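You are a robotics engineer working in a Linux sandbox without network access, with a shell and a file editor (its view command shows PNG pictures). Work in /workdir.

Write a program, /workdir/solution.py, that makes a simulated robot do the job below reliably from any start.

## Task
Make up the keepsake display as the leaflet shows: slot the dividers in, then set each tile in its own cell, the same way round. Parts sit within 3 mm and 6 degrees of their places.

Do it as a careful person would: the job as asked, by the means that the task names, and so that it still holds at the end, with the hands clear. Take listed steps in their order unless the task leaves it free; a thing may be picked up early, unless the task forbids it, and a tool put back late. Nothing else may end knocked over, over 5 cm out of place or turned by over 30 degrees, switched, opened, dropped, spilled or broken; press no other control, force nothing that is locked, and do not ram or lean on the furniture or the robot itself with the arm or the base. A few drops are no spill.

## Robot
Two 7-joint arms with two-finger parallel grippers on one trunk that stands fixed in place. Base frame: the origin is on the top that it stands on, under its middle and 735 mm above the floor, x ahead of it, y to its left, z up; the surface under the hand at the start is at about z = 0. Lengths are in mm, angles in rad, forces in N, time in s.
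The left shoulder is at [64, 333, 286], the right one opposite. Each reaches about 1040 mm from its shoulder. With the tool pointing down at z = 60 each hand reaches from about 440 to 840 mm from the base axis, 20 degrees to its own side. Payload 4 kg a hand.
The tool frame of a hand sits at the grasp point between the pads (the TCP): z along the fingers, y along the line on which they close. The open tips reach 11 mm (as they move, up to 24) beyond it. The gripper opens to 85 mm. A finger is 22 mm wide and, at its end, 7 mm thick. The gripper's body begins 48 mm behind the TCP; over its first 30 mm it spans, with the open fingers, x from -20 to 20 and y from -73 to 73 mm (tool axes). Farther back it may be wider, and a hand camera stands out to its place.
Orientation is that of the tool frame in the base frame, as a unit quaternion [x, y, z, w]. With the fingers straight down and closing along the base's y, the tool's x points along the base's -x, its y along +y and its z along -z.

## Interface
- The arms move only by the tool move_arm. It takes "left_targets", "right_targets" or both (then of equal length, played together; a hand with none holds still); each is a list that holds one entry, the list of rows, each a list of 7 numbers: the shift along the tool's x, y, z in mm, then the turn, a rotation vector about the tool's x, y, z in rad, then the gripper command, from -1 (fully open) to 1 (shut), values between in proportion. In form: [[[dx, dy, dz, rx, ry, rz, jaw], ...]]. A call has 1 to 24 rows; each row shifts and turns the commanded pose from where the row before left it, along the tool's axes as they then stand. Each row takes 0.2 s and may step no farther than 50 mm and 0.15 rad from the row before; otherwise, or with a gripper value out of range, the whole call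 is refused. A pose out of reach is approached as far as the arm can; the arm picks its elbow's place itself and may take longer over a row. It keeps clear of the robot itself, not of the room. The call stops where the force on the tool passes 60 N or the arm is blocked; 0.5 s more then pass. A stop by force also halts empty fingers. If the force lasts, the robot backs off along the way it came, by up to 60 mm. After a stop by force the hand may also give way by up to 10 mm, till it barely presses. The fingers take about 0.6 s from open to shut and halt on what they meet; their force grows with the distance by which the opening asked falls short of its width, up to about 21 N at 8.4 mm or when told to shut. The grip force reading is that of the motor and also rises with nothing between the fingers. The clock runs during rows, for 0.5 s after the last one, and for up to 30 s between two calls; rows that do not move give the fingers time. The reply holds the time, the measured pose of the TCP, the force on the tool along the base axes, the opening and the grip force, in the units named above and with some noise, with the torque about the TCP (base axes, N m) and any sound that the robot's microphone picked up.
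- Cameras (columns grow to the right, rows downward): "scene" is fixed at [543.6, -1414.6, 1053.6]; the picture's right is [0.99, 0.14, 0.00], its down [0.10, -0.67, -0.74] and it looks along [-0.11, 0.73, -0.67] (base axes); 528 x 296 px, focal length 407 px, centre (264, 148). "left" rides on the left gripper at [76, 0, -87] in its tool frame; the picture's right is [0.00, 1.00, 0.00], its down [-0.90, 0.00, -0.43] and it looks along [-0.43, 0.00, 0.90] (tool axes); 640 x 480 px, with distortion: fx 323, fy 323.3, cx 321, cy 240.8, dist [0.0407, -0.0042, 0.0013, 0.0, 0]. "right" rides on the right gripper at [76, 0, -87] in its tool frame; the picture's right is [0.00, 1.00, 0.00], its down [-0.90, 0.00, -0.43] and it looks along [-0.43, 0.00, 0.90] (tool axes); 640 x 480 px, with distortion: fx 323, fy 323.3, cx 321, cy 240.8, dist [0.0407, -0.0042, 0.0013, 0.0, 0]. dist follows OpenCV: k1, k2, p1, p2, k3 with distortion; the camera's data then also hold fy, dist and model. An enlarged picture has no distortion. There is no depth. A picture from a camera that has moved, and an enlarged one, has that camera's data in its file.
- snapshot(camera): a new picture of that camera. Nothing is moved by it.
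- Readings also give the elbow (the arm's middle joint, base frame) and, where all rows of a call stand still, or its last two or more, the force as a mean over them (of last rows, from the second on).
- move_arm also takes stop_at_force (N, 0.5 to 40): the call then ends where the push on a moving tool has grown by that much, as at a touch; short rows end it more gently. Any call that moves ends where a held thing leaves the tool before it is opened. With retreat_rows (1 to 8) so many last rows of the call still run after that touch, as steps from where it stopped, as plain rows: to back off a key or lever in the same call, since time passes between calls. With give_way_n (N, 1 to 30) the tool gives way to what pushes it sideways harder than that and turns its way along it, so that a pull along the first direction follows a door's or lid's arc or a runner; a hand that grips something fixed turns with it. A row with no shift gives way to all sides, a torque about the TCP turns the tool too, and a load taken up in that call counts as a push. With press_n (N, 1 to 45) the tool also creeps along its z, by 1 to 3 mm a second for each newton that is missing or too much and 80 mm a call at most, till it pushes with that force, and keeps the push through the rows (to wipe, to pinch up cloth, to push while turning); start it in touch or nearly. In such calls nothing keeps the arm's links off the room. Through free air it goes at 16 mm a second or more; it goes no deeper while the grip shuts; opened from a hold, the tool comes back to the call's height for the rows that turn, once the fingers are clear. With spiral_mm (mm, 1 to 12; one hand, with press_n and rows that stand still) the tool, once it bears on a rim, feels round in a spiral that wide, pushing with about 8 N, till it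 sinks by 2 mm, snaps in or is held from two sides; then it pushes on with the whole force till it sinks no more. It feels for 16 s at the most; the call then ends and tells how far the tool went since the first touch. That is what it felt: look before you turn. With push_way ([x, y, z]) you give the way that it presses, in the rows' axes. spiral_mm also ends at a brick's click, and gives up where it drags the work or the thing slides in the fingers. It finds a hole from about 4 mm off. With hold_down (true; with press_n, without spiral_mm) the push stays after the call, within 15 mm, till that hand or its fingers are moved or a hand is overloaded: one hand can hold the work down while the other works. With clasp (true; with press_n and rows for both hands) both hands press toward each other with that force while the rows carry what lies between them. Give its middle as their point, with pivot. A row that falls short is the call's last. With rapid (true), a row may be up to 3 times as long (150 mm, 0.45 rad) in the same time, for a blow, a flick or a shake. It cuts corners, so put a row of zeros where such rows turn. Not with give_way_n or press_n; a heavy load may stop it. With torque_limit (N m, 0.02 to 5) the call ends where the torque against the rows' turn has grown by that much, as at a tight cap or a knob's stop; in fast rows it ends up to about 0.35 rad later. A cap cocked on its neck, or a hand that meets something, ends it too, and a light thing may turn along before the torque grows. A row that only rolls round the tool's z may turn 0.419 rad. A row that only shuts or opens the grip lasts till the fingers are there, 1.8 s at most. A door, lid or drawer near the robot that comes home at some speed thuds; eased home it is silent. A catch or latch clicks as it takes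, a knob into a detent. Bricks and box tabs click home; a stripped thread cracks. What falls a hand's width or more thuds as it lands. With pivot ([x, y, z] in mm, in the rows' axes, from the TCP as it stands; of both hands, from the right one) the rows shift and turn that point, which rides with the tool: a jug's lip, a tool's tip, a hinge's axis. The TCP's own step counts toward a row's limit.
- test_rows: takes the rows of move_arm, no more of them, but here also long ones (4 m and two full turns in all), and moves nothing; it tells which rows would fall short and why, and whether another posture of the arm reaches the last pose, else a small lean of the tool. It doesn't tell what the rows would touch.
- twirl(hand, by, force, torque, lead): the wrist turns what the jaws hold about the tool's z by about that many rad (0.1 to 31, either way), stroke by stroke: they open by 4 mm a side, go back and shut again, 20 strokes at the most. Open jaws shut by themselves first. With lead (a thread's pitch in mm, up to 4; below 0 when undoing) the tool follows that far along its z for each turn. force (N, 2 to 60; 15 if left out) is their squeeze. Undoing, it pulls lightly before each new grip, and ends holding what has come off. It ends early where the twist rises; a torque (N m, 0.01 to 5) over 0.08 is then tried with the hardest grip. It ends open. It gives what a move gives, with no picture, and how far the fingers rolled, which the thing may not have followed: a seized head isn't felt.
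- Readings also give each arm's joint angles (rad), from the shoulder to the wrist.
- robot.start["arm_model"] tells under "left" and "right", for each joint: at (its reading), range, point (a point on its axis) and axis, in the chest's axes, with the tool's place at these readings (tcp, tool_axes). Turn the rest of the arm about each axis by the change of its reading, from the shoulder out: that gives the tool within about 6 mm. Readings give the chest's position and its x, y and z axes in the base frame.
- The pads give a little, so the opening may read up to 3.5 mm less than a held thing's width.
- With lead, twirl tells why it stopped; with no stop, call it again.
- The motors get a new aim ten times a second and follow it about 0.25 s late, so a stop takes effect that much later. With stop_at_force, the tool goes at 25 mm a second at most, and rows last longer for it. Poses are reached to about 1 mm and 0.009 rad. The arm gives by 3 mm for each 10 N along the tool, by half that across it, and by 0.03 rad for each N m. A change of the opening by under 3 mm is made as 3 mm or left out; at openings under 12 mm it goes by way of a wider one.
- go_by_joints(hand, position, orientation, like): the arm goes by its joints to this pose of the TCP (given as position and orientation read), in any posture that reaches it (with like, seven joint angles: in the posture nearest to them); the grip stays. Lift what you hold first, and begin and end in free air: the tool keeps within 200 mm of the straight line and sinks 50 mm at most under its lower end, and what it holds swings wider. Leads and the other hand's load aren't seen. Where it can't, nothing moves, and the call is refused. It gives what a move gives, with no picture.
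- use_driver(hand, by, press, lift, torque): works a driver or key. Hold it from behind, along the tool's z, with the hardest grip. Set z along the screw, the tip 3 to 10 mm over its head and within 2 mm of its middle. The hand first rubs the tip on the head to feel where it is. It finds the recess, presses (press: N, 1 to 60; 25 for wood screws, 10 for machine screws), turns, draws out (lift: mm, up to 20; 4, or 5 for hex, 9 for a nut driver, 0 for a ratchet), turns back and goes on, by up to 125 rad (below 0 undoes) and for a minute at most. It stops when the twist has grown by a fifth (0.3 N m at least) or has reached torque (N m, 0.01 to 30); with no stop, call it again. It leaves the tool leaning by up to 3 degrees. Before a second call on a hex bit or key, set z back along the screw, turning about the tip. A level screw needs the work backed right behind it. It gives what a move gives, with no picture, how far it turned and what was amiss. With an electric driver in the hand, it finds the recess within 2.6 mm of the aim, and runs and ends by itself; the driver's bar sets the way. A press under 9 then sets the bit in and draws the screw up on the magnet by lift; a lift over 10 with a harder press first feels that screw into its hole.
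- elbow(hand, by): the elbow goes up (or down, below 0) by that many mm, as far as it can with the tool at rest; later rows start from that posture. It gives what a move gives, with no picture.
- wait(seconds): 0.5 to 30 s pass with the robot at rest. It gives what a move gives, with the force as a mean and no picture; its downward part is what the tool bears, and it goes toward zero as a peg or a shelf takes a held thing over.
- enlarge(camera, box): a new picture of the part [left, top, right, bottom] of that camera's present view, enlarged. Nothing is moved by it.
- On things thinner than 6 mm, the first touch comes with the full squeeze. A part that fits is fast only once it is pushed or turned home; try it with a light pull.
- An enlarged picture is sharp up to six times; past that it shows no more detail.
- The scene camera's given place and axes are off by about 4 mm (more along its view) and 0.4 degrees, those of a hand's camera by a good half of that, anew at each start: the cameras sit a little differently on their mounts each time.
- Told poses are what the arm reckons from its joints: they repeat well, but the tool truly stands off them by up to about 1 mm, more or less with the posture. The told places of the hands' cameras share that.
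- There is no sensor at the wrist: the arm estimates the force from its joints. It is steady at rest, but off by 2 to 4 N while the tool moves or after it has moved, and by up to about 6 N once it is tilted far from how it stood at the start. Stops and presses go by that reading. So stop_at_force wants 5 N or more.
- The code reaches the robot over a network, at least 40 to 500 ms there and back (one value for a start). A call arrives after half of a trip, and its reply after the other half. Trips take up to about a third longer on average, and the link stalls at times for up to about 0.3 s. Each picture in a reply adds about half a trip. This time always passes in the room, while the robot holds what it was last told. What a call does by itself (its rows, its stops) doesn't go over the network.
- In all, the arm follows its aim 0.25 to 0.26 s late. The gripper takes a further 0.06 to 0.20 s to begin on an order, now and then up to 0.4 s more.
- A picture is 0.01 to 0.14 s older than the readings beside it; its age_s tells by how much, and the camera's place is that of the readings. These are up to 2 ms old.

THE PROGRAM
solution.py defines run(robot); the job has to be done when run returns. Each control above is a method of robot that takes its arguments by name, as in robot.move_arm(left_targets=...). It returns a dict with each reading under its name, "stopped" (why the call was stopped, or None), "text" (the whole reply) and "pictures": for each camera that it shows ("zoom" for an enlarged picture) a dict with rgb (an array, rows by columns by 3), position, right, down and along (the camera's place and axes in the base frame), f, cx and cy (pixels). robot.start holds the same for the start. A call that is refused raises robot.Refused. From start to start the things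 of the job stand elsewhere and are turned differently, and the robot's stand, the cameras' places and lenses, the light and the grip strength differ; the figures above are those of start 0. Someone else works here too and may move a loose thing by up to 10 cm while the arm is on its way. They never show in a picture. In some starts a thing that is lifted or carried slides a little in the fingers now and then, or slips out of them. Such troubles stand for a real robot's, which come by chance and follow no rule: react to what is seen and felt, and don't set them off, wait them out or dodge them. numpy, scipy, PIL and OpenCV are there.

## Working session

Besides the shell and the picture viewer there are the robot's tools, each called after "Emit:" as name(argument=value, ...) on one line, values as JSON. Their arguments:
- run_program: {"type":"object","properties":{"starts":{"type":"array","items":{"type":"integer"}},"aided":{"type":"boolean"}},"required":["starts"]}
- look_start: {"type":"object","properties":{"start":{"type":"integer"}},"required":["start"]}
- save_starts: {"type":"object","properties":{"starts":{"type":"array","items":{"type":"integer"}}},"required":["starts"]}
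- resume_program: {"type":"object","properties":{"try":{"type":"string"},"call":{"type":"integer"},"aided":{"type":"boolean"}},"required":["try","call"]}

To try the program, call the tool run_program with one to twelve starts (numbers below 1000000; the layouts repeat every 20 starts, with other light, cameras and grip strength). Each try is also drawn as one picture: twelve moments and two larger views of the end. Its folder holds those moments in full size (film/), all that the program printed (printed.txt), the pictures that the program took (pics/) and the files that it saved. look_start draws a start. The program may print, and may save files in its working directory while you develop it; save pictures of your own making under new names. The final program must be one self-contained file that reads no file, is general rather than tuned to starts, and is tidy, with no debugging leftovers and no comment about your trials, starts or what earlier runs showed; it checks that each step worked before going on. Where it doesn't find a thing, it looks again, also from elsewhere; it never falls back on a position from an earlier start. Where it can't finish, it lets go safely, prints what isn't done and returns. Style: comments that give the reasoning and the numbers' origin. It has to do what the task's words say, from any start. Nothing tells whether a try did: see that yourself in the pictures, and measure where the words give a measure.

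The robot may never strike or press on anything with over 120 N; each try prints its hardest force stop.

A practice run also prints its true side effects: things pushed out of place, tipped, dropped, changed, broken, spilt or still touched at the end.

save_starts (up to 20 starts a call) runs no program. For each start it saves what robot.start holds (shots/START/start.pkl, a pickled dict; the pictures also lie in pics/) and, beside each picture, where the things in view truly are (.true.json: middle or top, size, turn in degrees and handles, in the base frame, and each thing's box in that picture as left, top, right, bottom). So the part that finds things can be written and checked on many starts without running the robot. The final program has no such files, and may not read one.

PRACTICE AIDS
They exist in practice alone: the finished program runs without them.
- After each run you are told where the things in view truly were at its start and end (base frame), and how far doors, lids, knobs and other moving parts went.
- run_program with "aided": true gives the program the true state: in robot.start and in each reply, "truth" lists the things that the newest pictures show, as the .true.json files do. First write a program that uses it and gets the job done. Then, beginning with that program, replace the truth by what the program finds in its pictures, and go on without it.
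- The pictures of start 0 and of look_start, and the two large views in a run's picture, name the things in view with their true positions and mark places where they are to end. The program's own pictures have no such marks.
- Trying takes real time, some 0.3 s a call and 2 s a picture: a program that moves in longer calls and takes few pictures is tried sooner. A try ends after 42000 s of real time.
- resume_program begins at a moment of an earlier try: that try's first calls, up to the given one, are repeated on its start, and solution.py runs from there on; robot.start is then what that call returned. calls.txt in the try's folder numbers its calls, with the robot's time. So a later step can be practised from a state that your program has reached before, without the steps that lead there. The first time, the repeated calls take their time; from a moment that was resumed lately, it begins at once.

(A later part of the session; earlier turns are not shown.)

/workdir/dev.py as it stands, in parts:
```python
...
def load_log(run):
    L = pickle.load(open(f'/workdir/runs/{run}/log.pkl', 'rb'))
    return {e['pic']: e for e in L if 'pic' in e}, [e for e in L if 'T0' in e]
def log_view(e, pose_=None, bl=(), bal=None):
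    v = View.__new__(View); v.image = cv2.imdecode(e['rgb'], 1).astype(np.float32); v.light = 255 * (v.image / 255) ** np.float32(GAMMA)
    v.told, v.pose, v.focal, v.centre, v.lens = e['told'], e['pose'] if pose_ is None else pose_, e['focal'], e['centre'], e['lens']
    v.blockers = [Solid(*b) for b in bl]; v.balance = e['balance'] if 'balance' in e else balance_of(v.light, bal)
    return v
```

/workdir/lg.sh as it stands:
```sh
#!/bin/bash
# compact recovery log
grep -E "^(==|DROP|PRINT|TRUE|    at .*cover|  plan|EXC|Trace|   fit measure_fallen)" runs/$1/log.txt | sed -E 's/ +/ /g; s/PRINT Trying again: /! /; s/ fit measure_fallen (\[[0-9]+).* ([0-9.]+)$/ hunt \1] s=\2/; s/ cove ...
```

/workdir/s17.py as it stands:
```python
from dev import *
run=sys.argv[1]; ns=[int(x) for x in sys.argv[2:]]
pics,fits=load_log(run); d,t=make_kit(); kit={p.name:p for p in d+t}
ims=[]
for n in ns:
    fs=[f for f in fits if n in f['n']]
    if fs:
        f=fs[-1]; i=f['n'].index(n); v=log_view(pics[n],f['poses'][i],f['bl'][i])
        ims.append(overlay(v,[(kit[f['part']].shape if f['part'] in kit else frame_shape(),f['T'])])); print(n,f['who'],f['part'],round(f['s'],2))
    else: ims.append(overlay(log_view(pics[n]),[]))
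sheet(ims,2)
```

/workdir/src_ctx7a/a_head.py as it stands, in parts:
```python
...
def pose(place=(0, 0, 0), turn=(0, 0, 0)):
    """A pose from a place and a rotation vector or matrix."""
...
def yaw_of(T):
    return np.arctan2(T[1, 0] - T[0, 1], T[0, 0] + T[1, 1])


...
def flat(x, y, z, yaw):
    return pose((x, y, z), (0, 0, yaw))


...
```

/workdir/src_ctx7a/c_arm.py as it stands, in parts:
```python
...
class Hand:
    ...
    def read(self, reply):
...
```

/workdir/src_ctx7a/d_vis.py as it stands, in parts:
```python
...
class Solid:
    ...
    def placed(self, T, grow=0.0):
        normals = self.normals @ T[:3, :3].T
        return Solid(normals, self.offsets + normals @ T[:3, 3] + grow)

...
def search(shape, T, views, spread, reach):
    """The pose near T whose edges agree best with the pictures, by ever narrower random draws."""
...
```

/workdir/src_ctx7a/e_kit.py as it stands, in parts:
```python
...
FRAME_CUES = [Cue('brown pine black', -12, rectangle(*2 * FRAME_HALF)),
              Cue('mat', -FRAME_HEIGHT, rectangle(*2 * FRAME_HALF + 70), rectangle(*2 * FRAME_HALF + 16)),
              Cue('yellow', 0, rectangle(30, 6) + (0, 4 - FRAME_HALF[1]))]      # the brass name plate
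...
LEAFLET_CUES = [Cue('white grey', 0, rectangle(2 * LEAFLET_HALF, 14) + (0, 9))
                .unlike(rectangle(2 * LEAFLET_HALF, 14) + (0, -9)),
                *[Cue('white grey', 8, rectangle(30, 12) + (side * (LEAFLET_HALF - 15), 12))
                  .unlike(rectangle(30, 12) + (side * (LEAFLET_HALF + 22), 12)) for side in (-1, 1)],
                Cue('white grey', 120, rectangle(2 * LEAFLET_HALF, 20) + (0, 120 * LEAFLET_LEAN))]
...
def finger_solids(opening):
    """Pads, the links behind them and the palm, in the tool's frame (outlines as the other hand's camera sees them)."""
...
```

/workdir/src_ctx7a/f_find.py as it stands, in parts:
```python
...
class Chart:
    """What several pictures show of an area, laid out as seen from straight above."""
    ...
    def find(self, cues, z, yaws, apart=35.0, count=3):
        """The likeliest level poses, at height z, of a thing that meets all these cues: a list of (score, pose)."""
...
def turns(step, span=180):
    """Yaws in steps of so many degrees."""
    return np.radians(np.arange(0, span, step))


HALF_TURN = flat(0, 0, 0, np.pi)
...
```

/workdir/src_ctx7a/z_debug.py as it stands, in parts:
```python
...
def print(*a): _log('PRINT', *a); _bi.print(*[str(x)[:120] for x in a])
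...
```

```bash
cd /workdir && grep -h "calib" runs/0{13,14,19,20,21,22,23}_*/log.txt | awk '{print $NF}' | sort | uniq -c | tr '\n' ' '; echo; grep -c "NOT SEATED" runs/023_*/log.txt; ./lg.sh 023_start155 | cut -c1-900;  ./lg.sh 023_start149 | cut -c1-900
```

```text
      1 0.08       1 0.09       1 0.10       1 0.34       1 0.42       1 0.45       1 0.46       1 0.48       1 0.49       2 0.59       2 0.85       4 0.87      11 0.88      38 0.89      55 0.90       2 0.91 
runs/023_start140/log.txt:0
runs/023_start142/log.txt:0
runs/023_start149/log.txt:0
runs/023_start154/log.txt:0
runs/023_start155/log.txt:0
runs/023_start157/log.txt:0

== long divider real 109 | plan left ('F', 4.0, 0.06, 'tool tilt 5')
== long divider real 169 | plan left ('F', 4.0, 0.06, 'tool tilt 5')
== short divider real 223 | plan left ('F', 4.0, 0.0, 'tool tilt 0')
== short divider real 273 | plan right ('F', 4.0, 0.0, 'tool tilt 0')
== cotton reel real 352 | plan right ('F', 24.0, 0.0, 'tool tilt 16')
== house real 416 | plan right ('F', 22.0, 0.0, 'tool tilt 0')
== thimble real 455 | plan right ('F', 19.0, 0.0, 'tool tilt 1')
== star real 490 | plan right ('F', 27.1, 0.06, 'tool tilt 5')
== photo real 523 | plan right ('F', 34.0, 0.0, 'tool tilt 0')
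== heart real 562 | plan right ('F', 24.6, 0.56, 'tool tilt 15')
== rose real 594 | plan right ('F', 24.0, 1.84, 'tool tilt 10') |! the rose does not go in. | plan right ('F', 24.0, 0.25, 'tool tilt 10')
== toy block real 741 | plan right ('F', 24.0, 0.06, 'tool tilt 5')
== cork real 775 |! the cork is not where it was seen. | plan right ('F', 24.0, 0.0, 'tool tilt 1') |! the right hand did not arrive (stopped in row 5 (right hand): the held thing left the tool; the commanded pose is now the measured one). | hunt [181] s=0.73 | at [ 577.75 -374.26 19.13] tilt 1 c0.33 | plan right ('F', 24.0, 0.0, 'tool tilt 1') |PRINT The display is made up.

== long divider real 112 | plan left ('F', 4.0, 0.0, 'tool tilt 0')
== long divider real 165 | plan left ('F', 4.0, 0.06, 'tool tilt 5') |! the left hand did not arrive (stopped in row 6 (left hand): the held thing left the tool; the commanded pose is now the measured one). | hunt [28] s=0.81 | at [ 159.36 -227.1 43.03] tilt 0 c0.61 | plan left ('F', 4.0, 0.06, 'tool tilt 5')
== short divider real 266 | plan left ('F', 4.0, 0.0, 'tool tilt 0')
== short divider real 314 | plan right ('F', 4.0, 0.0, 'tool tilt 0')
== cotton reel real 415 | plan right ('F', 24.0, 0.0, 'tool tilt 12')
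== house real 473 | plan right ('F', 22.0, 0.0, 'tool tilt 0')
== thimble real 507 | plan right ('F', 19.0, 0.0, 'tool tilt 1')
== star real 547 | plan right ('F', 27.1, 0.06, 'tool tilt 5')
== photo real 581 | plan right ('F', 34.0, 0.0, 'tool tilt 0') |! the right hand did not arrive (stopped in row 4 (right hand): the held thing left the tool; the commanded pose is now the measured one). | hunt [113] s=0.79 | at [ 583.87 -635.8 19.05] tilt 0 c0.46 | plan right ('F', 34.0, 0.0, 'tool tilt 0')
== heart real 659 | plan right ('F', 24.6, 0.06, 'tool tilt 5')
== rose real 696 | plan right ('F', 24.0, 0.25, 'tool tilt 10')
== toy block real 738 | plan right ('F', 24.0, 0.06, 'tool tilt 5')
== cork real 775 | plan right ('F', 24.0, 0.0, 'tool tilt 0') |PRINT The display is made up.
```

```bash
cd /workdir && python3 s17.py 023_start157 1 2 3 4; for r in runs/0{13,14,19,20,21,22,23}_*; do echo -n "${r#runs/} "; grep "find brown pine black" $r/log.txt | sed -E 's/ +/ /g; s/find brown pine black//' | cut -d'|' -f1,2 | tr '\n' ';'; echo; done; ls runs/023_start157/pics
```

```text
013_start1   0.78 [ 386. -298.] -48 | 0.63 [ 356. -277.] -21 ;
013_start10   0.54 [ 384. -299.] -42 | 0.52 [ 476. -335.] 81 ;  0.60 [ 381. -588.] 156 | 0.56 [ 417. -593.] -177 ;  0.60 [ 381. -588.] 156 | 0.56 [ 417. -593.] -177 ;  0.60 [ 381. -588.] 156 | 0.56 [ 417. -593.] -177 ;  0.60 [ 384. -299.] -42 | 0.60 [ 381. -588.] 156 ;
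013_start3   0.82 [ 384. -299.] -45 | 0.61 [ 405. -329.] -69 ;
013_start6   0.69 [ 385. -299.] -45 | 0.63 [ 351. -362.] -24 ;
014_start100   0.78 [ 382. -296.] -42 | 0.63 [ 404. -326.] -66 ;
014_start104   0.80 [ 385. -299.] -45 | 0.64 [ 355. -277.] -24 ;
014_start105   0.86 [ 385. -299.] -42 | 0.66 [ 352. -280.] -21 ;
014_start107   0.83 [ 390. -298.] -45 | 0.67 [ 360. -277.] -27 ;
014_start108   0.73 [ 386. -299.] -45 | 0.56 [ 356. -278.] -24 ;
014_start109   0.88 [ 384. -300.] -42 | 0.67 [ 351. -281.] -21 ;  0.81 [ 384. -300.] -42 | 0.63 [ 416. -610.] -150 ;
014_start111   0.45 [ 488. -342.] 81 | 0.44 [ 385. -300.] -45 ;  0.65 [ 422. -681.] 129 | 0.64 [ 488. -702.] -165 ;  0.65 [ 422. -681.] 129 | 0.64 [ 488. -702.] -165 ;  0.65 [ 422. -681.] 129 | 0.64 [ 488. -702.] -165 ;  0.65 [ 422. -681.] 129 | 0.64 [ 488. -702.] -165 ;  0.63 [ 491. -699.] -165 | 0.63 [ 385. -300.] -45 ;  0.63 [ 491. -699.] -165 | 0.63 [ 385. -300.] -45 ;  0.66 [ 385. -300.] -45 | 0.63 [ 491. -699.] -165 ;
014_start112   0.85 [ 385. -299.] -42 | 0.66 [ 355. -277.] -24 ;
014_start113   0.80 [ 384. -299.] -42 | 0.63 [ 354. -278.] -15 ;
014_start114   0.75 [ 388. -302.] -42 | 0.58 [ 409. -331.] -69 ;
014_start115   0.65 [ 386. -299.] -45 | 0.51 [ 356. -278.] -24 ;
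014_start116   0.71 [ 388. -297.] -42 | 0.54 [ 355. -279.] -21 ;
019_start121   0.81 [ 388. -302.] -48 | 0.66 [ 359. -281.] -21 ;
019_start123   0.57 [ 201. -453.] 63 | 0.55 [ 177. -427.] 60 ;  0.57 [ 290. -540.] -153 | 0.55 [ 312. -391.] -30 ;  0.57 [ 180. -430.] 63 | 0.57 [ 290. -540.] -153 ;  0.57 [ 388. -302.] -45 | 0.56 [ 180. -430.] 63 ;
019_start129   0.79 [ 385. -294.] -42 | 0.64 [ 352. -275.] -15 ;
019_start132   0.81 [ 390. -300.] -48 | 0.68 [ 357. -281.] -21 ;
019_start137   0.85 [ 392. -302.] -48 | 0.71 [ 362. -280.] -24 ;
019_start138   0.82 [ 388. -302.] -48 | 0.62 [ 359. -281.] -24 ;
020_start0   0.76 [ 384. -299.] -45 | 0.57 [ 405. -329.] -69 ;
020_start11   0.85 [ 385. -299.] -42 | 0.67 [ 352. -280.] -21 ;
020_start4   0.74 [ 385. -300.] -45 | 0.62 [ 431. -345.] 39 ;  0.66 [ 385. -300.] -45 | 0.64 [ 431. -345.] 39 ;
020_start8   0.72 [ 387. -297.] -45 | 0.56 [ 357. -275.] -27 ;
021_start0   0.75 [ 384. -299.] -45 | 0.56 [ 405. -329.] -69 ;
021_start11   0.88 [ 384. -299.] -42 | 0.68 [ 351. -281.] -21 ;
021_start2   0.74 [ 392. -298.] -48 | 0.57 [ 210. -463.] 63 ;
021_start4   0.74 [ 385. -300.] -45 | 0.63 [ 431. -345.] 39 ;  0.65 [ 385. -300.] -45 | 0.64 [ 431. -345.] 39 ;
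021_start6   0.68 [ 385. -299.] -45 | 0.63 [ 351. -362.] -24 ;
021_start8   0.69 [ 387. -297.] -45 | 0.55 [ 357. -275.] -27 ;
022_start0   0.73 [ 384. -299.] -45 | 0.55 [ 405. -329.] -69 ;
022_start11   0.85 [ 385. -299.] -42 | 0.67 [ 352. -280.] -21 ;
022_start6   0.68 [ 385. -299.] -45 | 0.63 [ 351. -362.] -24 ;
022_start8   0.78 [ 387. -297.] -45 | 0.61 [ 357. -275.] -27 ;
023_start140   0.70 [ 384. -299.] -45 | 0.56 [ 354. -278.] -27 ;
023_start142   0.87 [ 390. -299.] -48 | 0.66 [ 358. -281.] -21 ;
023_start149   0.75 [ 384. -299.] -45 | 0.58 [ 351. -281.] -15 ;
023_start154   0.86 [ 387. -297.] -45 | 0.68 [ 354. -278.] -21 ;
023_start155   0.83 [ 394. -301.] -48 | 0.64 [ 362. -283.] -21 ;
023_start157   0.57 [ 316. -377.] -36 | 0.55 [ 191. -441.] 75 ;
000_left.json
000_left.png
000_right.json
000_right.png
000_scene.json
000_scene.png
009_scene.json
009_scene.png
010_left.json
010_left.png
011_right.json
011_right.png
013_right.json
013_right.png
019_zoom.json
019_zoom.png
022_zoom.json
022_zoom.png
024_zoom.json
024_zoom.png
027_zoom.json
027_zoom.png
029_zoom.json
029_zoom.png
033_zoom.json
033_zoom.png
036_zoom.json
036_zoom.png
038_zoom.json
038_zoom.png
041_zoom.json
041_zoom.png
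```

View /workdir/v/a.png

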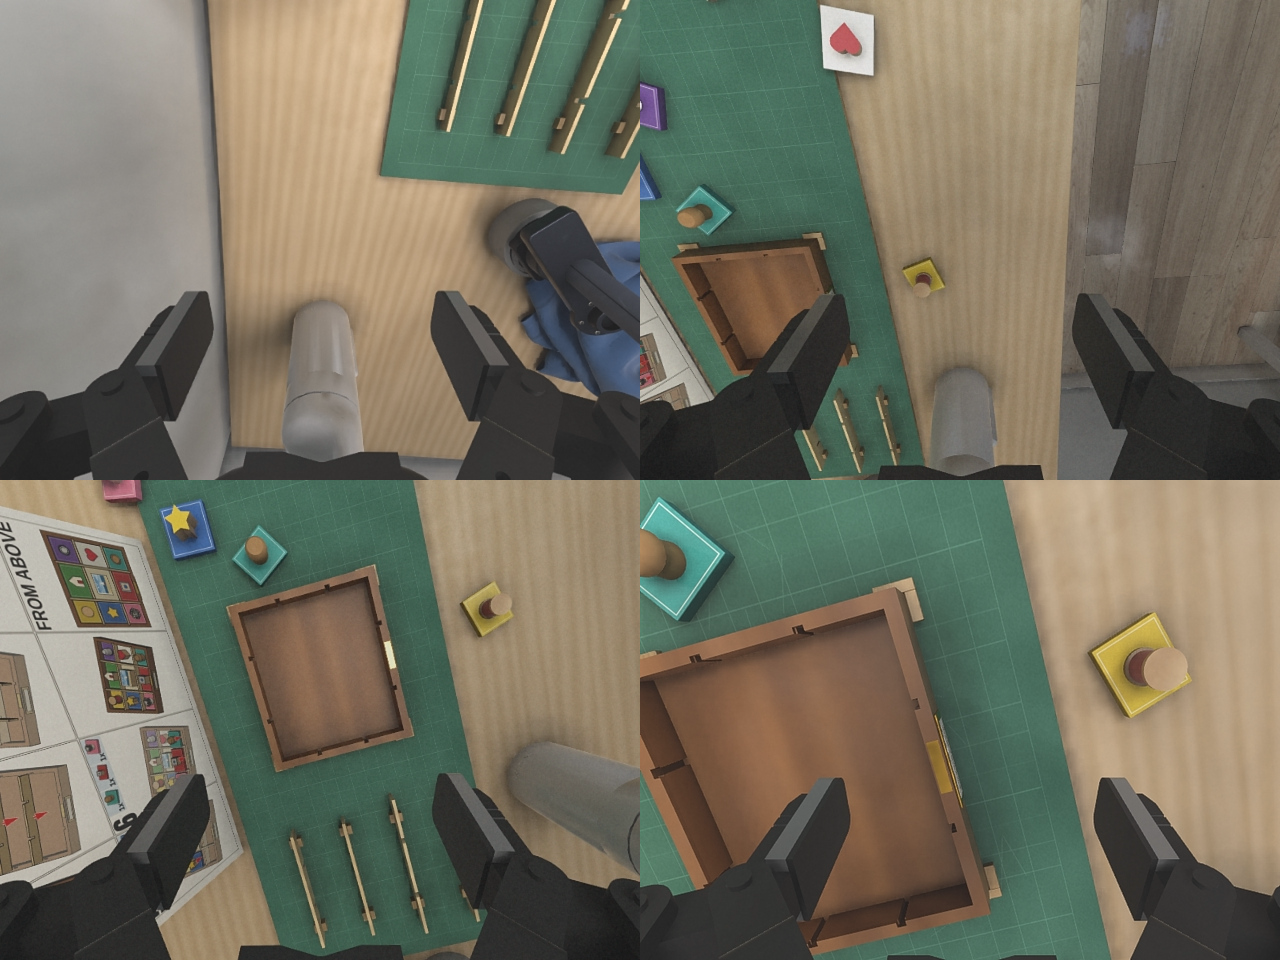

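```bash
cd /workdir && cat > s50.py <<'E'
from dev import *
import re
CUES = FRAME_CUES[:2]
for r in sorted(glob.glob('runs/0[12][0-9]_start*/log.txt')):
    run=r.split('/')[1]
    if int(run[:3])<13: continue
    txt=open(r).read()
    m=re.search(r'find mat ([\d.]+) \[ *([-\d.]+) +([-\d.]+)\] ([-\d]+)',txt)
    if not m: continue
    n=txt.count('find brown pine black')
    try: pics,_=load_log(run)
    except Exception as e: continue
    board=flat(float(m[2]),float(m[3]),9,np.radians(float(m[4])))
    out=[]
    for k in sorted({1,n}):
        views=[log_view(pics[3+i]) for i in range(k)]
        for i,v in enumerate(views): v.blockers=[s.placed(pics[3+i]['tool'],1.2) for s in finger_solids(85)]
        f=Chart(views,board,(400,300),4).find(CUES,38,turns(3),apart=90)
        s,frame=f[0]
        ls=[Chart(views, F @ pose((0,220,0)),(450,260),4).find(LEAFLET_CUES,0,turns(2,60)-np.pi/6)[0] for F in (frame, frame@HALF_TURN)]
        out.append('%.2f %s %.0f (%.2f) L %s'%(s,frame[:2,3].round(),np.degrees(yaw_of(frame)),f[1][0],' '.join('%.2f %s'%(a,T[:2,3].round()) for a,T in sorted(ls,key=lambda x:-x[0]))))
    print(run,m[1],' || '.join(out))
E
python3 s50.py
```

```text
013_start1 0.55 0.92 [ 389. -295.] -45 (0.62) L 0.73 [ 506. -175.] 0.12 [ 220. -331.]
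013_start10 0.57 0.92 [ 384. -299.] 138 (0.62) L 0.66 [ 521. -186.] 0.23 [ -88. -235.] || 0.92 [ 384. -299.] 138 (0.64) L 0.78 [ 521. -186.] 0.27 [-138. -470.]
013_start3 0.59 0.91 [ 384. -299.] 135 (0.62) L 0.73 [ 502. -179.] 0.24 [ -81. -224.]
013_start6 0.57 0.93 [ 385. -299.] 135 (0.62) L 0.69 [ 502. -178.] 0.17 [ 214. -331.]
014_start100 0.66 0.91 [ 385. -299.] -48 (0.61) L 0.69 [ 509. -179.] 0.13 [ -73. -208.]
014_start104 0.59 0.88 [ 385. -299.] 132 (0.62) L 0.70 [ 504. -162.] 0.20 [ 260. -387.]
014_start105 0.51 0.93 [ 385. -299.] 135 (0.62) L 0.71 [ 502. -178.] 0.15 [ 208. -337.]
014_start107 0.58 0.92 [ 387. -301.] 135 (0.61) L 0.69 [ 533. -203.] 0.19 [ 222. -333.]
014_start108 0.54 0.91 [ 386. -299.] 138 (0.62) L 0.68 [ 505. -176.] 0.17 [ -87. -224.]
014_start109 0.55 0.89 [ 386. -303.] 138 (0.62) L 0.58 [ 506. -185.] 0.30 [ -97. -245.] || 0.89 [ 384. -300.] 138 (0.63) L 0.64 [ 503. -182.] 0.29 [ -97. -244.]
014_start111 0.67 0.93 [ 385. -300.] 135 (0.63) L 0.65 [ 502. -180.] 0.27 [ -83. -239.] || 0.92 [ 385. -300.] 135 (0.63) L 0.75 [ 502. -180.] 0.30 [-154. -372.]
014_start112 0.64 0.92 [ 385. -299.] 138 (0.62) L 0.71 [ 505. -175.] 0.18 [ -82. -223.]
014_start113 0.54 0.92 [ 387. -297.] 138 (0.62) L 0.63 [ 510. -181.] 0.25 [ -79. -237.]
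014_start114 0.60 0.90 [ 391. -299.] 138 (0.62) L 0.62 [ 513. -183.] 0.16 [ -88. -223.]
014_start115 0.62 0.93 [ 386. -299.] 135 (0.62) L 0.71 [ 506. -182.] 0.18 [ 226. -343.]
014_start116 0.54 0.93 [ 388. -297.] 135 (0.62) L 0.64 [ 508. -180.] 0.29 [ -80. -236.]
015_start0 0.58 0.92 [ 384. -299.] 138 (0.62) L 0.67 [ 501. -178.] 0.24 [ -85. -232.]
015_start13 0.52 0.91 [ 388. -296.] 138 (0.62) L 0.67 [ 505. -175.] 0.21 [ 219. -332.]
015_start7 0.59 0.90 [ 387. -302.] 132 (0.62) L 0.62 [ 535. -209.] 0.25 [ -75. -220.] || 0.90 [ 384. -299.] 132 (0.67) L 0.67 [ 532. -206.] 0.25 [ -80. -220.]
015_start8 0.59 0.92 [ 387. -297.] 135 (0.62) L 0.70 [ 502. -179.] 0.20 [ -75. -230.]
016_start0 0.58 0.92 [ 384. -299.] 138 (0.62) L 0.67 [ 501. -178.] 0.24 [ -85. -232.]
016_start13 0.52 0.91 [ 388. -296.] 138 (0.62) L 0.67 [ 505. -175.] 0.21 [ 219. -332.]
016_start7 0.59 0.90 [ 387. -302.] 132 (0.62) L 0.62 [ 535. -209.] 0.25 [ -75. -220.] || 0.90 [ 384. -299.] 132 (0.67) L 0.68 [ 532. -206.] 0.25 [ -80. -220.]
016_start8 0.59 0.92 [ 387. -297.] 135 (0.62) L 0.70 [ 505. -176.] 0.21 [ -78. -227.]
017_start0 0.58 0.92 [ 384. -299.] 135 (0.62) L 0.67 [ 502. -179.] 0.23 [ -84. -221.]
018_start13 0.52 0.91 [ 388. -296.] 138 (0.62) L 0.66 [ 505. -175.] 0.22 [ 219. -332.]
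018_start4 0.52 0.89 [ 385. -300.] 132 (0.62) L 0.58 [ 504. -163.] 0.23 [ -86. -226.] || 0.87 [ 385. -300.] 132 (0.64) L 0.61 [ 504. -163.] 0.23 [ -86. -226.]
018_start8 0.59 0.92 [ 387. -297.] 135 (0.62) L 0.70 [ 505. -176.] 0.21 [ -75. -230.]
019_start121 0.61 0.92 [ 388. -296.] -45 (0.61) L 0.70 [ 503. -184.] 0.20 [ -77. -215.]
019_start123 0.50 0.90 [ 388. -302.] 132 (0.62) L 0.71 [ 509. -179.] 0.13 [ -76. -205.] || 0.90 [ 388. -302.] 132 (0.63) L 0.81 [ 509. -179.] 0.16 [ 578. -531.]
019_start129 0.60 0.90 [ 385. -294.] 138 (0.62) L 0.66 [ 505. -181.] 0.25 [ -85. -232.]
019_start132 0.60 0.93 [ 384. -299.] 135 (0.62) L 0.67 [ 502. -179.] 0.26 [ -67. -233.]
019_start137 0.58 0.91 [ 389. -299.] 138 (0.62) L 0.66 [ 506. -178.] 0.22 [ -89. -223.]
019_start138 0.60 0.91 [ 385. -299.] -48 (0.62) L 0.69 [ 501. -176.] 0.14 [ -67. -209.]
020_start0 0.58 0.92 [ 384. -299.] 138 (0.62) L 0.66 [ 501. -178.] 0.23 [ -88. -235.]
020_start11 0.57 0.92 [ 385. -299.] 138 (0.61) L 0.72 [ 505. -181.] 0.18 [ 249. -375.]
020_start4 0.52 0.89 [ 385. -300.] 132 (0.62) L 0.58 [ 504. -163.] 0.21 [ 272. -372.] || 0.87 [ 385. -300.] 132 (0.64) L 0.62 [ 504. -163.] 0.20 [ 269. -375.]
020_start8 0.59 0.92 [ 387. -297.] 135 (0.62) L 0.70 [ 502. -179.] 0.19 [ -81. -224.]
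021_start0 0.58 0.92 [ 384. -299.] 138 (0.62) L 0.67 [ 501. -178.] 0.23 [ -91. -232.]
021_start11 0.57 0.92 [ 384. -299.] 138 (0.62) L 0.69 [ 504. -181.] 0.23 [ -82. -234.]
021_start2 0.58 0.91 [ 389. -295.] -48 (0.61) L 0.67 [ 532. -185.] 0.15 [ 232. -337.]
021_start4 0.52 0.89 [ 385. -300.] 132 (0.62) L 0.59 [ 504. -163.] 0.20 [ 269. -375.] || 0.87 [ 385. -300.] 132 (0.64) L 0.62 [ 504. -163.] 0.20 [ 269. -375.]
021_start6 0.58 0.93 [ 385. -299.] 135 (0.62) L 0.71 [ 502. -178.] 0.17 [ 217. -328.]
021_start8 0.59 0.92 [ 387. -297.] 135 (0.62) L 0.69 [ 502. -179.] 0.20 [ -78. -227.]
022_start0 0.58 0.92 [ 384. -299.] 138 (0.62) L 0.67 [ 501. -178.] 0.23 [ -88. -235.]
022_start11 0.57 0.92 [ 385. -299.] 138 (0.62) L 0.71 [ 505. -181.] 0.19 [ 272. -391.]
022_start6 0.58 0.93 [ 385. -299.] 135 (0.62) L 0.70 [ 502. -178.] 0.17 [ 214. -331.]
022_start8 0.59 0.92 [ 387. -297.] 135 (0.62) L 0.71 [ 505. -176.] 0.21 [ -72. -227.]
023_start140 0.64 0.92 [ 384. -299.] 138 (0.62) L 0.66 [ 504. -181.] 0.23 [ -90. -238.]
023_start142 0.56 0.92 [ 387. -297.] -45 (0.62) L 0.64 [ 527. -188.] 0.17 [ -78. -222.]
023_start149 0.60 0.90 [ 387. -297.] 138 (0.62) L 0.69 [ 501. -179.] 0.27 [ -82. -235.]
023_start154 0.62 0.94 [ 384. -299.] 135 (0.63) L 0.70 [ 502. -179.] 0.28 [ -72. -233.]
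023_start155 0.55 0.91 [ 391. -299.] -48 (0.61) L 0.71 [ 509. -179.] 0.19 [ 190. -267.]
023_start157 0.57 0.93 [ 385. -299.] 138 (0.63) L 0.72 [ 505. -175.] 0.18 [ -88. -223.]
```

```bash
cd /workdir && awk '/== rose/,/== toy block/' runs/023_start155/log.txt | grep -v "frame [0-9]" | cut -c1-170 | sed -E 's/ +/ /g'
```

```text
== rose real 594
 mv r 9 [ 792.1 -516. 88.7] e [0.11 0.03 0.26] 4.1 F [-0.4 -0.7 1.1] op 84.7 0.0 
 fit measure_tile [123] [ 1.44 -0.11 -0.84] [ -16.39 6.72 -176.41] 0.88
 at [ 789.82 -514.29 15.16] [ 13.2 -9.16 157.06]
 way grey -0.048
 plan right ('F', 24.0, 1.84, 'tool tilt 10')
 mv r 18 [ 785. -509. 90.5] e [0.68 0.17 1.22] 3.2 F [ 0. -1.2 0.5] op 85.0 0.1 
 fit take [124] [ 0.72 -0.03 -0.21] [-0.55 -0.43 -0.07] 0.85
 way grey 0.033
 mv r 2 [ 784.8 -508.9 90. ] e [0.48 0.27 0.72] 3.8 F [-0.4 -1.1 0.7] op 44.8 0.0 
 mv r 3 [ 787.8 -512.1 67.2] e [ 0.21 -0.39 0.28] 4.2 F [-0.6 -1. 1.2] op 44.8 0.1 
 mv r 8 [ 790.4 -514.6 45.7] e [ 0.12 -0.15 0.44] 3.1 F [-1.4 0.6 0.8] op 44.8 0.1 {'stop_at_force': 8} 
 mv r 4 [ 791.1 -515. 47.6] e [ 0.82 -0.55 2.34] 3.7 F [ 0.4 -0.2 3.2] op 22.8 9.2 
 mv r 3 [ 790.1 -514.5 61.5] e [-0.18 -0.05 0.24] 3.5 F [-0.4 0. 0.7] op 22.8 9.7 
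 mv r 17 [ 299.3 -286.1 97.2] e [0.39 0.52 1.54] 7.1 F [-0.7 -0.3 1.8] op 22.8 9.8 
 fit sight [125, 126] [ 1.42 -0.66 0.97] [1.83 2.11 0.7 ] 0.75
 mv r 3 [ 300.1 -283.1 83.5] e [0.89 0.65 1.3 ] 3.6 F [-0.8 -0.2 1.4] op 22.8 9.1 {'stop_at_force': 8} 
 fit sight [127, 128] [-0.51 -0.34 0.17] [-0.15 -0.02 -0.16] 0.73
 mv r 1 [ 299.8 -283.2 81.3] e [0.23 0.87 1.26] 5.6 F [-1.4 0.6 1.2] op 22.8 9.6 
 mv r 2 [ 299.7 -284. 81.5] e [0.13 0.07 1.46] 5.6 F [-1.3 -0.7 1.4] op 22.8 9.2 
 mv r 7 [ 299.8 -283.7 76.2] e [0.23 0.37 5.16] 5.6 F [-1.5 0.6 2.4] op 22.8 9.8 {'stop_at_force': 6} stopped in row 7 (right hand): the force on the tool changed 
 fit sight [129, 130] [0.15 0.74 0.33] [ 1.28 -0.07 0.19] 0.68
 mv r 4 [ 300. -283.4 94.1] e [ 0.43 0.67 -0.08] 3.5 F [-1. -0.8 0. ] op 22.8 9.4 
 fit sight [131, 132] [ 0.16 -0.59 -0.1 ] [-0.05 0.09 -0.15] 0.74
 mv r 3 [ 299.8 -283.4 81.9] e [0.08 0.22 0.05] 3.5 F [-0.3 -0.9 2.3] op 22.8 9.8 {'stop_at_force': 8} 
 fit sight [133, 134] [-0.36 0.11 -0.05] [ 0.07 -0.03 -0.07] 0.71
 mv r 1 [ 299.9 -283.5 79.9] e [0.24 0.37 0.11] 3.6 F [-0.3 -0.4 2.8] op 22.8 9.7 
 mv r 7 [ 300. -283.3 76.1] e [0.34 0.57 5.31] 3.3 F [-0.9 -1.4 3. ] op 23.1 9.3 {'stop_at_force': 6} stopped in row 6 (right hand): the force on the tool changed 
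 fit sight [135, 136] [0.08 0.6 0.08] [0.81 0.02 0.12] 0.67
 mv r 4 [ 300.7 -283.8 94. ] e [ 1.04 0.07 -0.1 ] 3.3 F [-1.6 1.3 0.5] op 23.1 9.0 
 fit sight [137, 138] [ 0.29 -0.76 -0.55] [-0.2 0.23 -0.13] 0.73
 mv r 2 [ 300.1 -283.3 82. ] e [ 0.21 -0.28 -0.16] 6.0 F [-0.8 0.3 1.5] op 23.1 9.7 {'stop_at_force': 8} 
 fit sight [139, 140] [-0.15 0.53 0.4 ] [ 0.16 -0.05 -0.01] 0.72
 mv r 1 [ 300.1 -283.3 80. ] e [0.3 0.23 0.34] 6.9 F [-1.1 0.7 1.2] op 23.1 9.9 
 mv r 7 [ 300.6 -283.6 76.3] e [ 0.8 -0.07 5.64] 5.4 F [-1.6 0. 1.5] op 23.1 9.5 {'stop_at_force': 6} stopped in row 6 (right hand): the force on the tool chang
 fit sight [141, 142] [-0.49 0.48 0.39] [ 0.56 0.47 -0.16] 0.69
 mv r 4 [ 300.6 -283.9 93.9] e [ 0.8 -0.37 -0.42] 6.9 F [-0.8 -0.3 -0.2] op 23.1 10.0 
 fit sight [143, 144] [-0.03 -0.67 -0.5 ] [-0.17 -0.21 0.06] 0.71
 mv r 3 [ 300.7 -284.2 81.5] e [ 0.54 -0.7 -0.25] 5.0 F [-1.2 0.3 0.1] op 23.1 9.8 {'stop_at_force': 8} 
 fit sight [145, 146] [0.18 0.6 0.22] [-0.02 0.07 -0.02] 0.74
 mv r 1 [ 299.9 -283.9 79.5] e [ 0.18 -0.12 -0.18] 5.6 F [-1.4 0.1 0.7] op 23.1 10.1 
 mv r 7 [ 300.6 -283.5 76.1] e [0.88 0.28 5.42] 5.6 F [-1.7 0.9 2.1] op 23.1 9.4 {'stop_at_force': 6} stopped in row 5 (right hand): the force on the tool changed 
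 fit sight [147, 148] [-0.54 0.07 0.33] [ 0.54 0.55 -0.12] 0.69
 mv r 4 [ 300. -284. 94.1] e [ 0.28 -0.22 0.02] 5.0 F [-2.5 -0.8 -1. ] op 23.1 9.5 
 fit sight [149, 150] [-0.01 -0.21 -0.58] [-0.2 -0.14 -0.1 ] 0.72
 mv r 3 [ 300. -283.9 81.9] e [ 0.05 -0.29 0.11] 4.2 F [-1.4 0.3 0.9] op 23.1 9.9 {'stop_at_force': 8} 
 fit sight [151, 152] [ 0.32 -0.14 0.37] [-0. 0.03 0.01] 0.73
 mv r 1 [ 300.4 -283.8 79.2] e [ 0.54 -0.21 -0.42] 4.3 F [-1.7 -0.2 1. ] op 23.1 9.0 
 mv r 2 [ 300.2 -283.8 79.2] e [ 0.34 -0.21 -0.42] 4.3 F [-0.9 -0.9 0.7] op 23.1 9.8 
 mv r 7 [ 300.3 -283.6 76.2] e [ 0.44 -0.01 5.58] 4.3 F [-0.7 0.2 2. ] op 23.1 9.6 {'stop_at_force': 6} stopped in row 4 (right hand): the force on the tool chang
 fit sight [153, 154] [-0.41 0.84 0.11] [ 0.45 0.57 -0.1 ] 0.68
 mv r 4 [ 300.3 -283.6 93.8] e [ 0.44 -0.01 -0.39] 4.3 F [-1.4 -0.5 1.4] op 23.1 8.8 
PRINT Trying again: the rose does not go in.
 mv l 2 [345.6 -73.5 270.6] e [ 0.47 0.1 -0.2 ] 4.6 F [-1.4 0.7 -0.7] op 85.0 0.0 
 mv r 10 [ 470.4 -491.9 73.3] e [ 0.1 -1.26 -0.39] 6.0 F [-1.9 0.6 2.5] op 23.1 9.5 
 mv r 15 [ 469.7 -491.4 47.5] e [-0.6 -0.76 9.53] 6.5 F [-2. 1. 2.1] op 22.8 9.4 {'stop_at_force': 6} stopped in row 14 (right hand): the force on the tool cha
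 mv r 2 [ 469.7 -491.4 47.4] e [-0.6 -0.76 -0.1 ] 6.5 F [-1.8 0.8 1.7] op 30.4 0.1 
 mv r 3 [ 470.2 -482.9 65.4] e [-0.55 -0.4 -0.36] 4.4 F [-1.5 -0.7 0.9] op 30.4 0.1 
 mv r 1 [ 470.1 -482.5 100.4] e [-0.65 -0. -0.36] 1.4 F [-0.6 0.5 1.3] op 85.0 0.1 
 let go [ 469.6 -499.05 18.02] [ -0.01 0.22 -45.17] tilt 0
 mv r 2 [ 470.2 -482.2 150.7] e [-0.55 0.3 -0.06] 2.1 F [-1.4 2.1 0.6] op 85.0 0.0 
 mv r 2 [ 470.2 -482.1 150.3] e [-0.55 0.4 -0.46] 2.1 F [-1.3 2.1 0.6] op 85.0 0.1 
 mv r 4 [ 469.3 -518.5 105.5] e [-0.76 0.17 -0.72] 2.0 F [0.6 0.6 1.3] op 85.0 0.0 
 fit measure_tile [155] [-1.04 0.67 0.85] [0.44 0.45 0.04] 0.88
 at [ 469.35 -497.84 18.87] [ 0.6 0.47 -45.13]
 way grey 0.010
 plan right ('F', 24.0, 0.25, 'tool tilt 10')
 mv r 6 [ 476.1 -491.3 93.4] e [-0.94 0.07 0.05] 7.9 F [-1.7 -0.1 1.7] op 85.0 0.2 
 fit take [156] [ 0.25 -0.08 -0.24] [-0.08 -0.92 0.22] 0.82
 way grey 0.019
 mv r 2 [ 476.5 -491.6 93.9] e [-0.54 -0.23 0.55] 5.7 F [-1.6 -0.3 1.4] op 39.5 0.2 
 mv r 3 [ 473.1 -493.6 69.8] e [-0.6 -0.09 -0.45] 6.7 F [-0.5 0.9 0.3] op 39.9 0.1 
 mv r 8 [ 470.2 -496.4 48.4] e [-0.9 -0.21 -0.17] 6.7 F [-1. 2.2 1.9] op 39.9 0.0 {'stop_at_force': 8} 
 mv r 4 [ 470.4 -496.4 48.4] e [-0.7 -0.21 -0.17] 6.7 F [-0.8 2.2 2. ] op 23.4 12.7 
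 mv r 3 [ 470.3 -496.3 64.9] e [-0.8 -0.11 0.33] 7.2 F [-1. 1.3 0.7] op 23.4 11.9 
 mv r 9 [ 299.2 -290.1 93.4] e [-1.14 -0.07 -0.36] 4.1 F [-0.8 0.3 1.7] op 23.4 11.7 
 swing l True [197.53 -97.42 285.42] [ 0.07 0.42 -0.62] tilt 36 
 fit sight [157, 158] [0.24 0.56 1.38] [ 0.26 0.94 -0.22] 0.63
 mv r 3 [ 299.9 -289.8 80.4] e [0.01 0.24 0. ] 3.8 F [-1.3 0.8 1.3] op 23.4 12.2 {'stop_at_force': 8} 
 fit sight [159, 160] [-0.35 0.13 -0.14] [-0.44 0.02 -0.19] 0.64
 mv r 1 [ 299.7 -290.1 78.3] e [-0.53 0.39 -0.29] 6.0 F [-0.9 1.1 0.4] op 23.4 12.4 
 mv r 7 [ 300. -290.7 69.6] e [-0.23 -0.21 0.01] 6.0 F [-0.6 0.3 1.2] op 23.4 11.9 {'stop_at_force': 6} 
 fit sight [161, 162] [ 0.53 -0.14 -0.5 ] [ 0.08 -2.02 0.62] 0.73
 mv r 8 [ 299.6 -290.9 53.6] e [-0.63 -0.41 0.01] 4.0 F [-0.4 1.9 3.1] op 23.4 12.3 {'stop_at_force': 7} 
 mv r 2 [ 299.6 -290.9 53.7] e [-0.63 -0.41 0.11] 4.0 F [-0.6 2.1 1.8] op 30.1 0.0 
 mv r 3 [ 302.7 -287.8 73.8] e [0.35 0.07 0.49] 4.0 F [ 0.3 0.5 -0.6] op 30.8 0.0 
 mv r 1 [ 302.5 -288.4 108.5] e [ 0.15 -0.53 0.19] 3.3 F [ 0. -0.6 0.5] op 85.0 0.0 
 let go [ 299.35 -292.74 24.43] [ -1.09 -2.23 -44.15] tilt 2
 fit shows_seated [163, 164] [ 0.05 -0.89 -0.44] [ 0.5 -0.29 0.2 ] 0.75
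 way grey 0.020
== toy block real 741
```

```bash
cd /workdir && python3 s17.py 023_start155 133 134 135 136
```

```text
133 sight rose 0.71
134 sight rose 0.71
135 sight rose 0.67
136 sight rose 0.67
```

View /workdir/v/a.png

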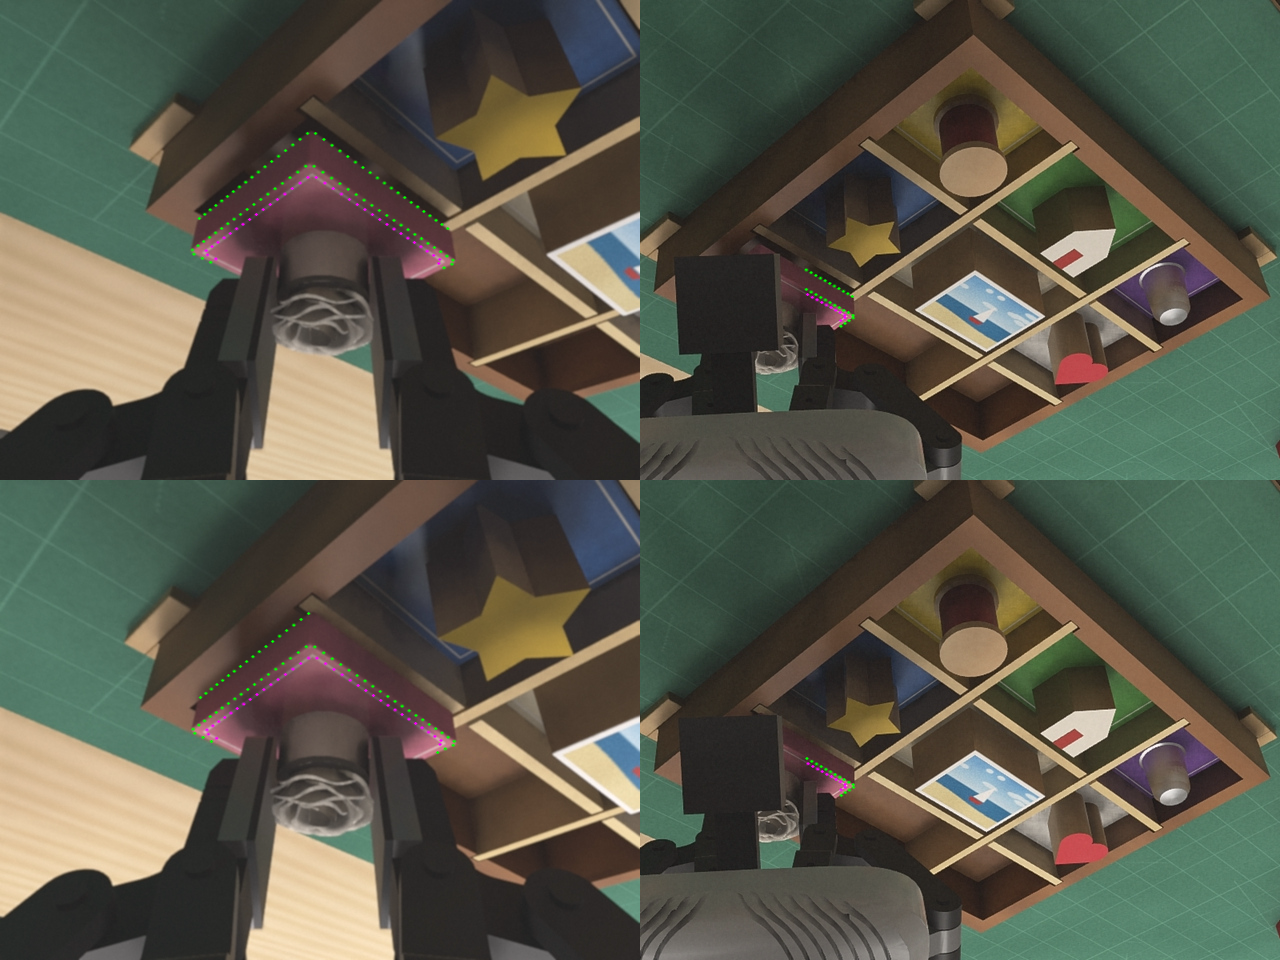

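```bash
cd /workdir && awk '/== rose/,/== toy block/' runs/023_start155/log.txt | grep "frame [0-9]" | sed -n '1,8p;31,40p'; python3 - <<'E'
import glob,re,collections
tot=collections.Counter()
for r in sorted(glob.glob('runs/01[349]_*/log.txt')+glob.glob('runs/023_*/log.txt')):
    for sec in open(r).read().split('\n== ')[1:]:
        name=sec.split(' real')[0]; n=sec.count('fit sight')
        st=len(re.findall(r"stop_at_force': 6} stopped",sec))
        tot[name]+=1
        if n>3 : print(r.split('/')[1],name,n,st)
print(tot)
E
```

```text
      frame 125 [ 0.62  0.58 -0.25] [0.02 0.1  0.03]
      frame 126 [ 0.17 -0.43 -0.22] [-0.08 -0.05  0.04]
      frame 127 [ 0.58  0.38 -0.24] [0.03 0.09 0.06]
      frame 128 [ 0.2  -0.45 -0.26] [-0.05 -0.05  0.07]
      frame 129 [ 0.63  0.39 -0.24] [0.02 0.06 0.  ]
      frame 130 [ 0.22 -0.42 -0.27] [-0.04 -0.05  0.07]
      frame 131 [ 0.7   0.29 -0.13] [0.   0.1  0.05]
      frame 132 [ 0.2  -0.42 -0.26] [-0.07 -0.06  0.05]
      frame 157 [0.36 0.16 0.02] [-0.    0.01  0.04]
      frame 158 [ 1.12  0.09 -0.42] [-0.05 -0.09  0.07]
      frame 159 [0.59 0.42 0.06] [-0.01  0.01  0.04]
      frame 160 [ 1.01  0.11 -0.31] [-0.04 -0.07  0.08]
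      frame 161 [ 0.53  0.21 -0.03] [-0.   -0.    0.03]
      frame 162 [ 0.88  0.08 -0.21] [-0.05 -0.06  0.09]
      frame 163 [0.11 0.   0.19] [-0.05  0.02  0.04]
      frame 164 [ 0.51 -0.11 -0.14] [-0.06 -0.05  0.07]
013_start10 cork 10 0
013_start6 long divider 6 0
014_start100 short divider 6 1
014_start104 long divider 6 0
014_start105 cork 6 1
014_start107 long divider 6 0
014_start109 short divider 6 0
014_start111 short divider 9 0
014_start112 long divider 6 0
014_start113 short divider 6 1
014_start116 long divider 6 0
014_start116 short divider 6 1
014_start116 photo 5 0
014_start116 heart 4 0
014_start116 rose 18 1
019_start132 long divider 6 0
019_start132 short divider 6 1
019_start137 short divider 6 1
019_start138 long divider 5 0
019_start138 short divider 6 0
023_start142 thimble 5 0
023_start149 short divider 6 1
023_start154 short divider 6 0
023_start155 cotton reel 6 1
023_start155 rose 18 6
Counter({'long divider': 52, 'short divider': 52, 'cork': 27, 'cotton reel': 26, 'house': 26, 'thimble': 26, 'star': 26, 'photo': 26, 'heart': 26, 'rose': 26, 'toy block': 26})
```

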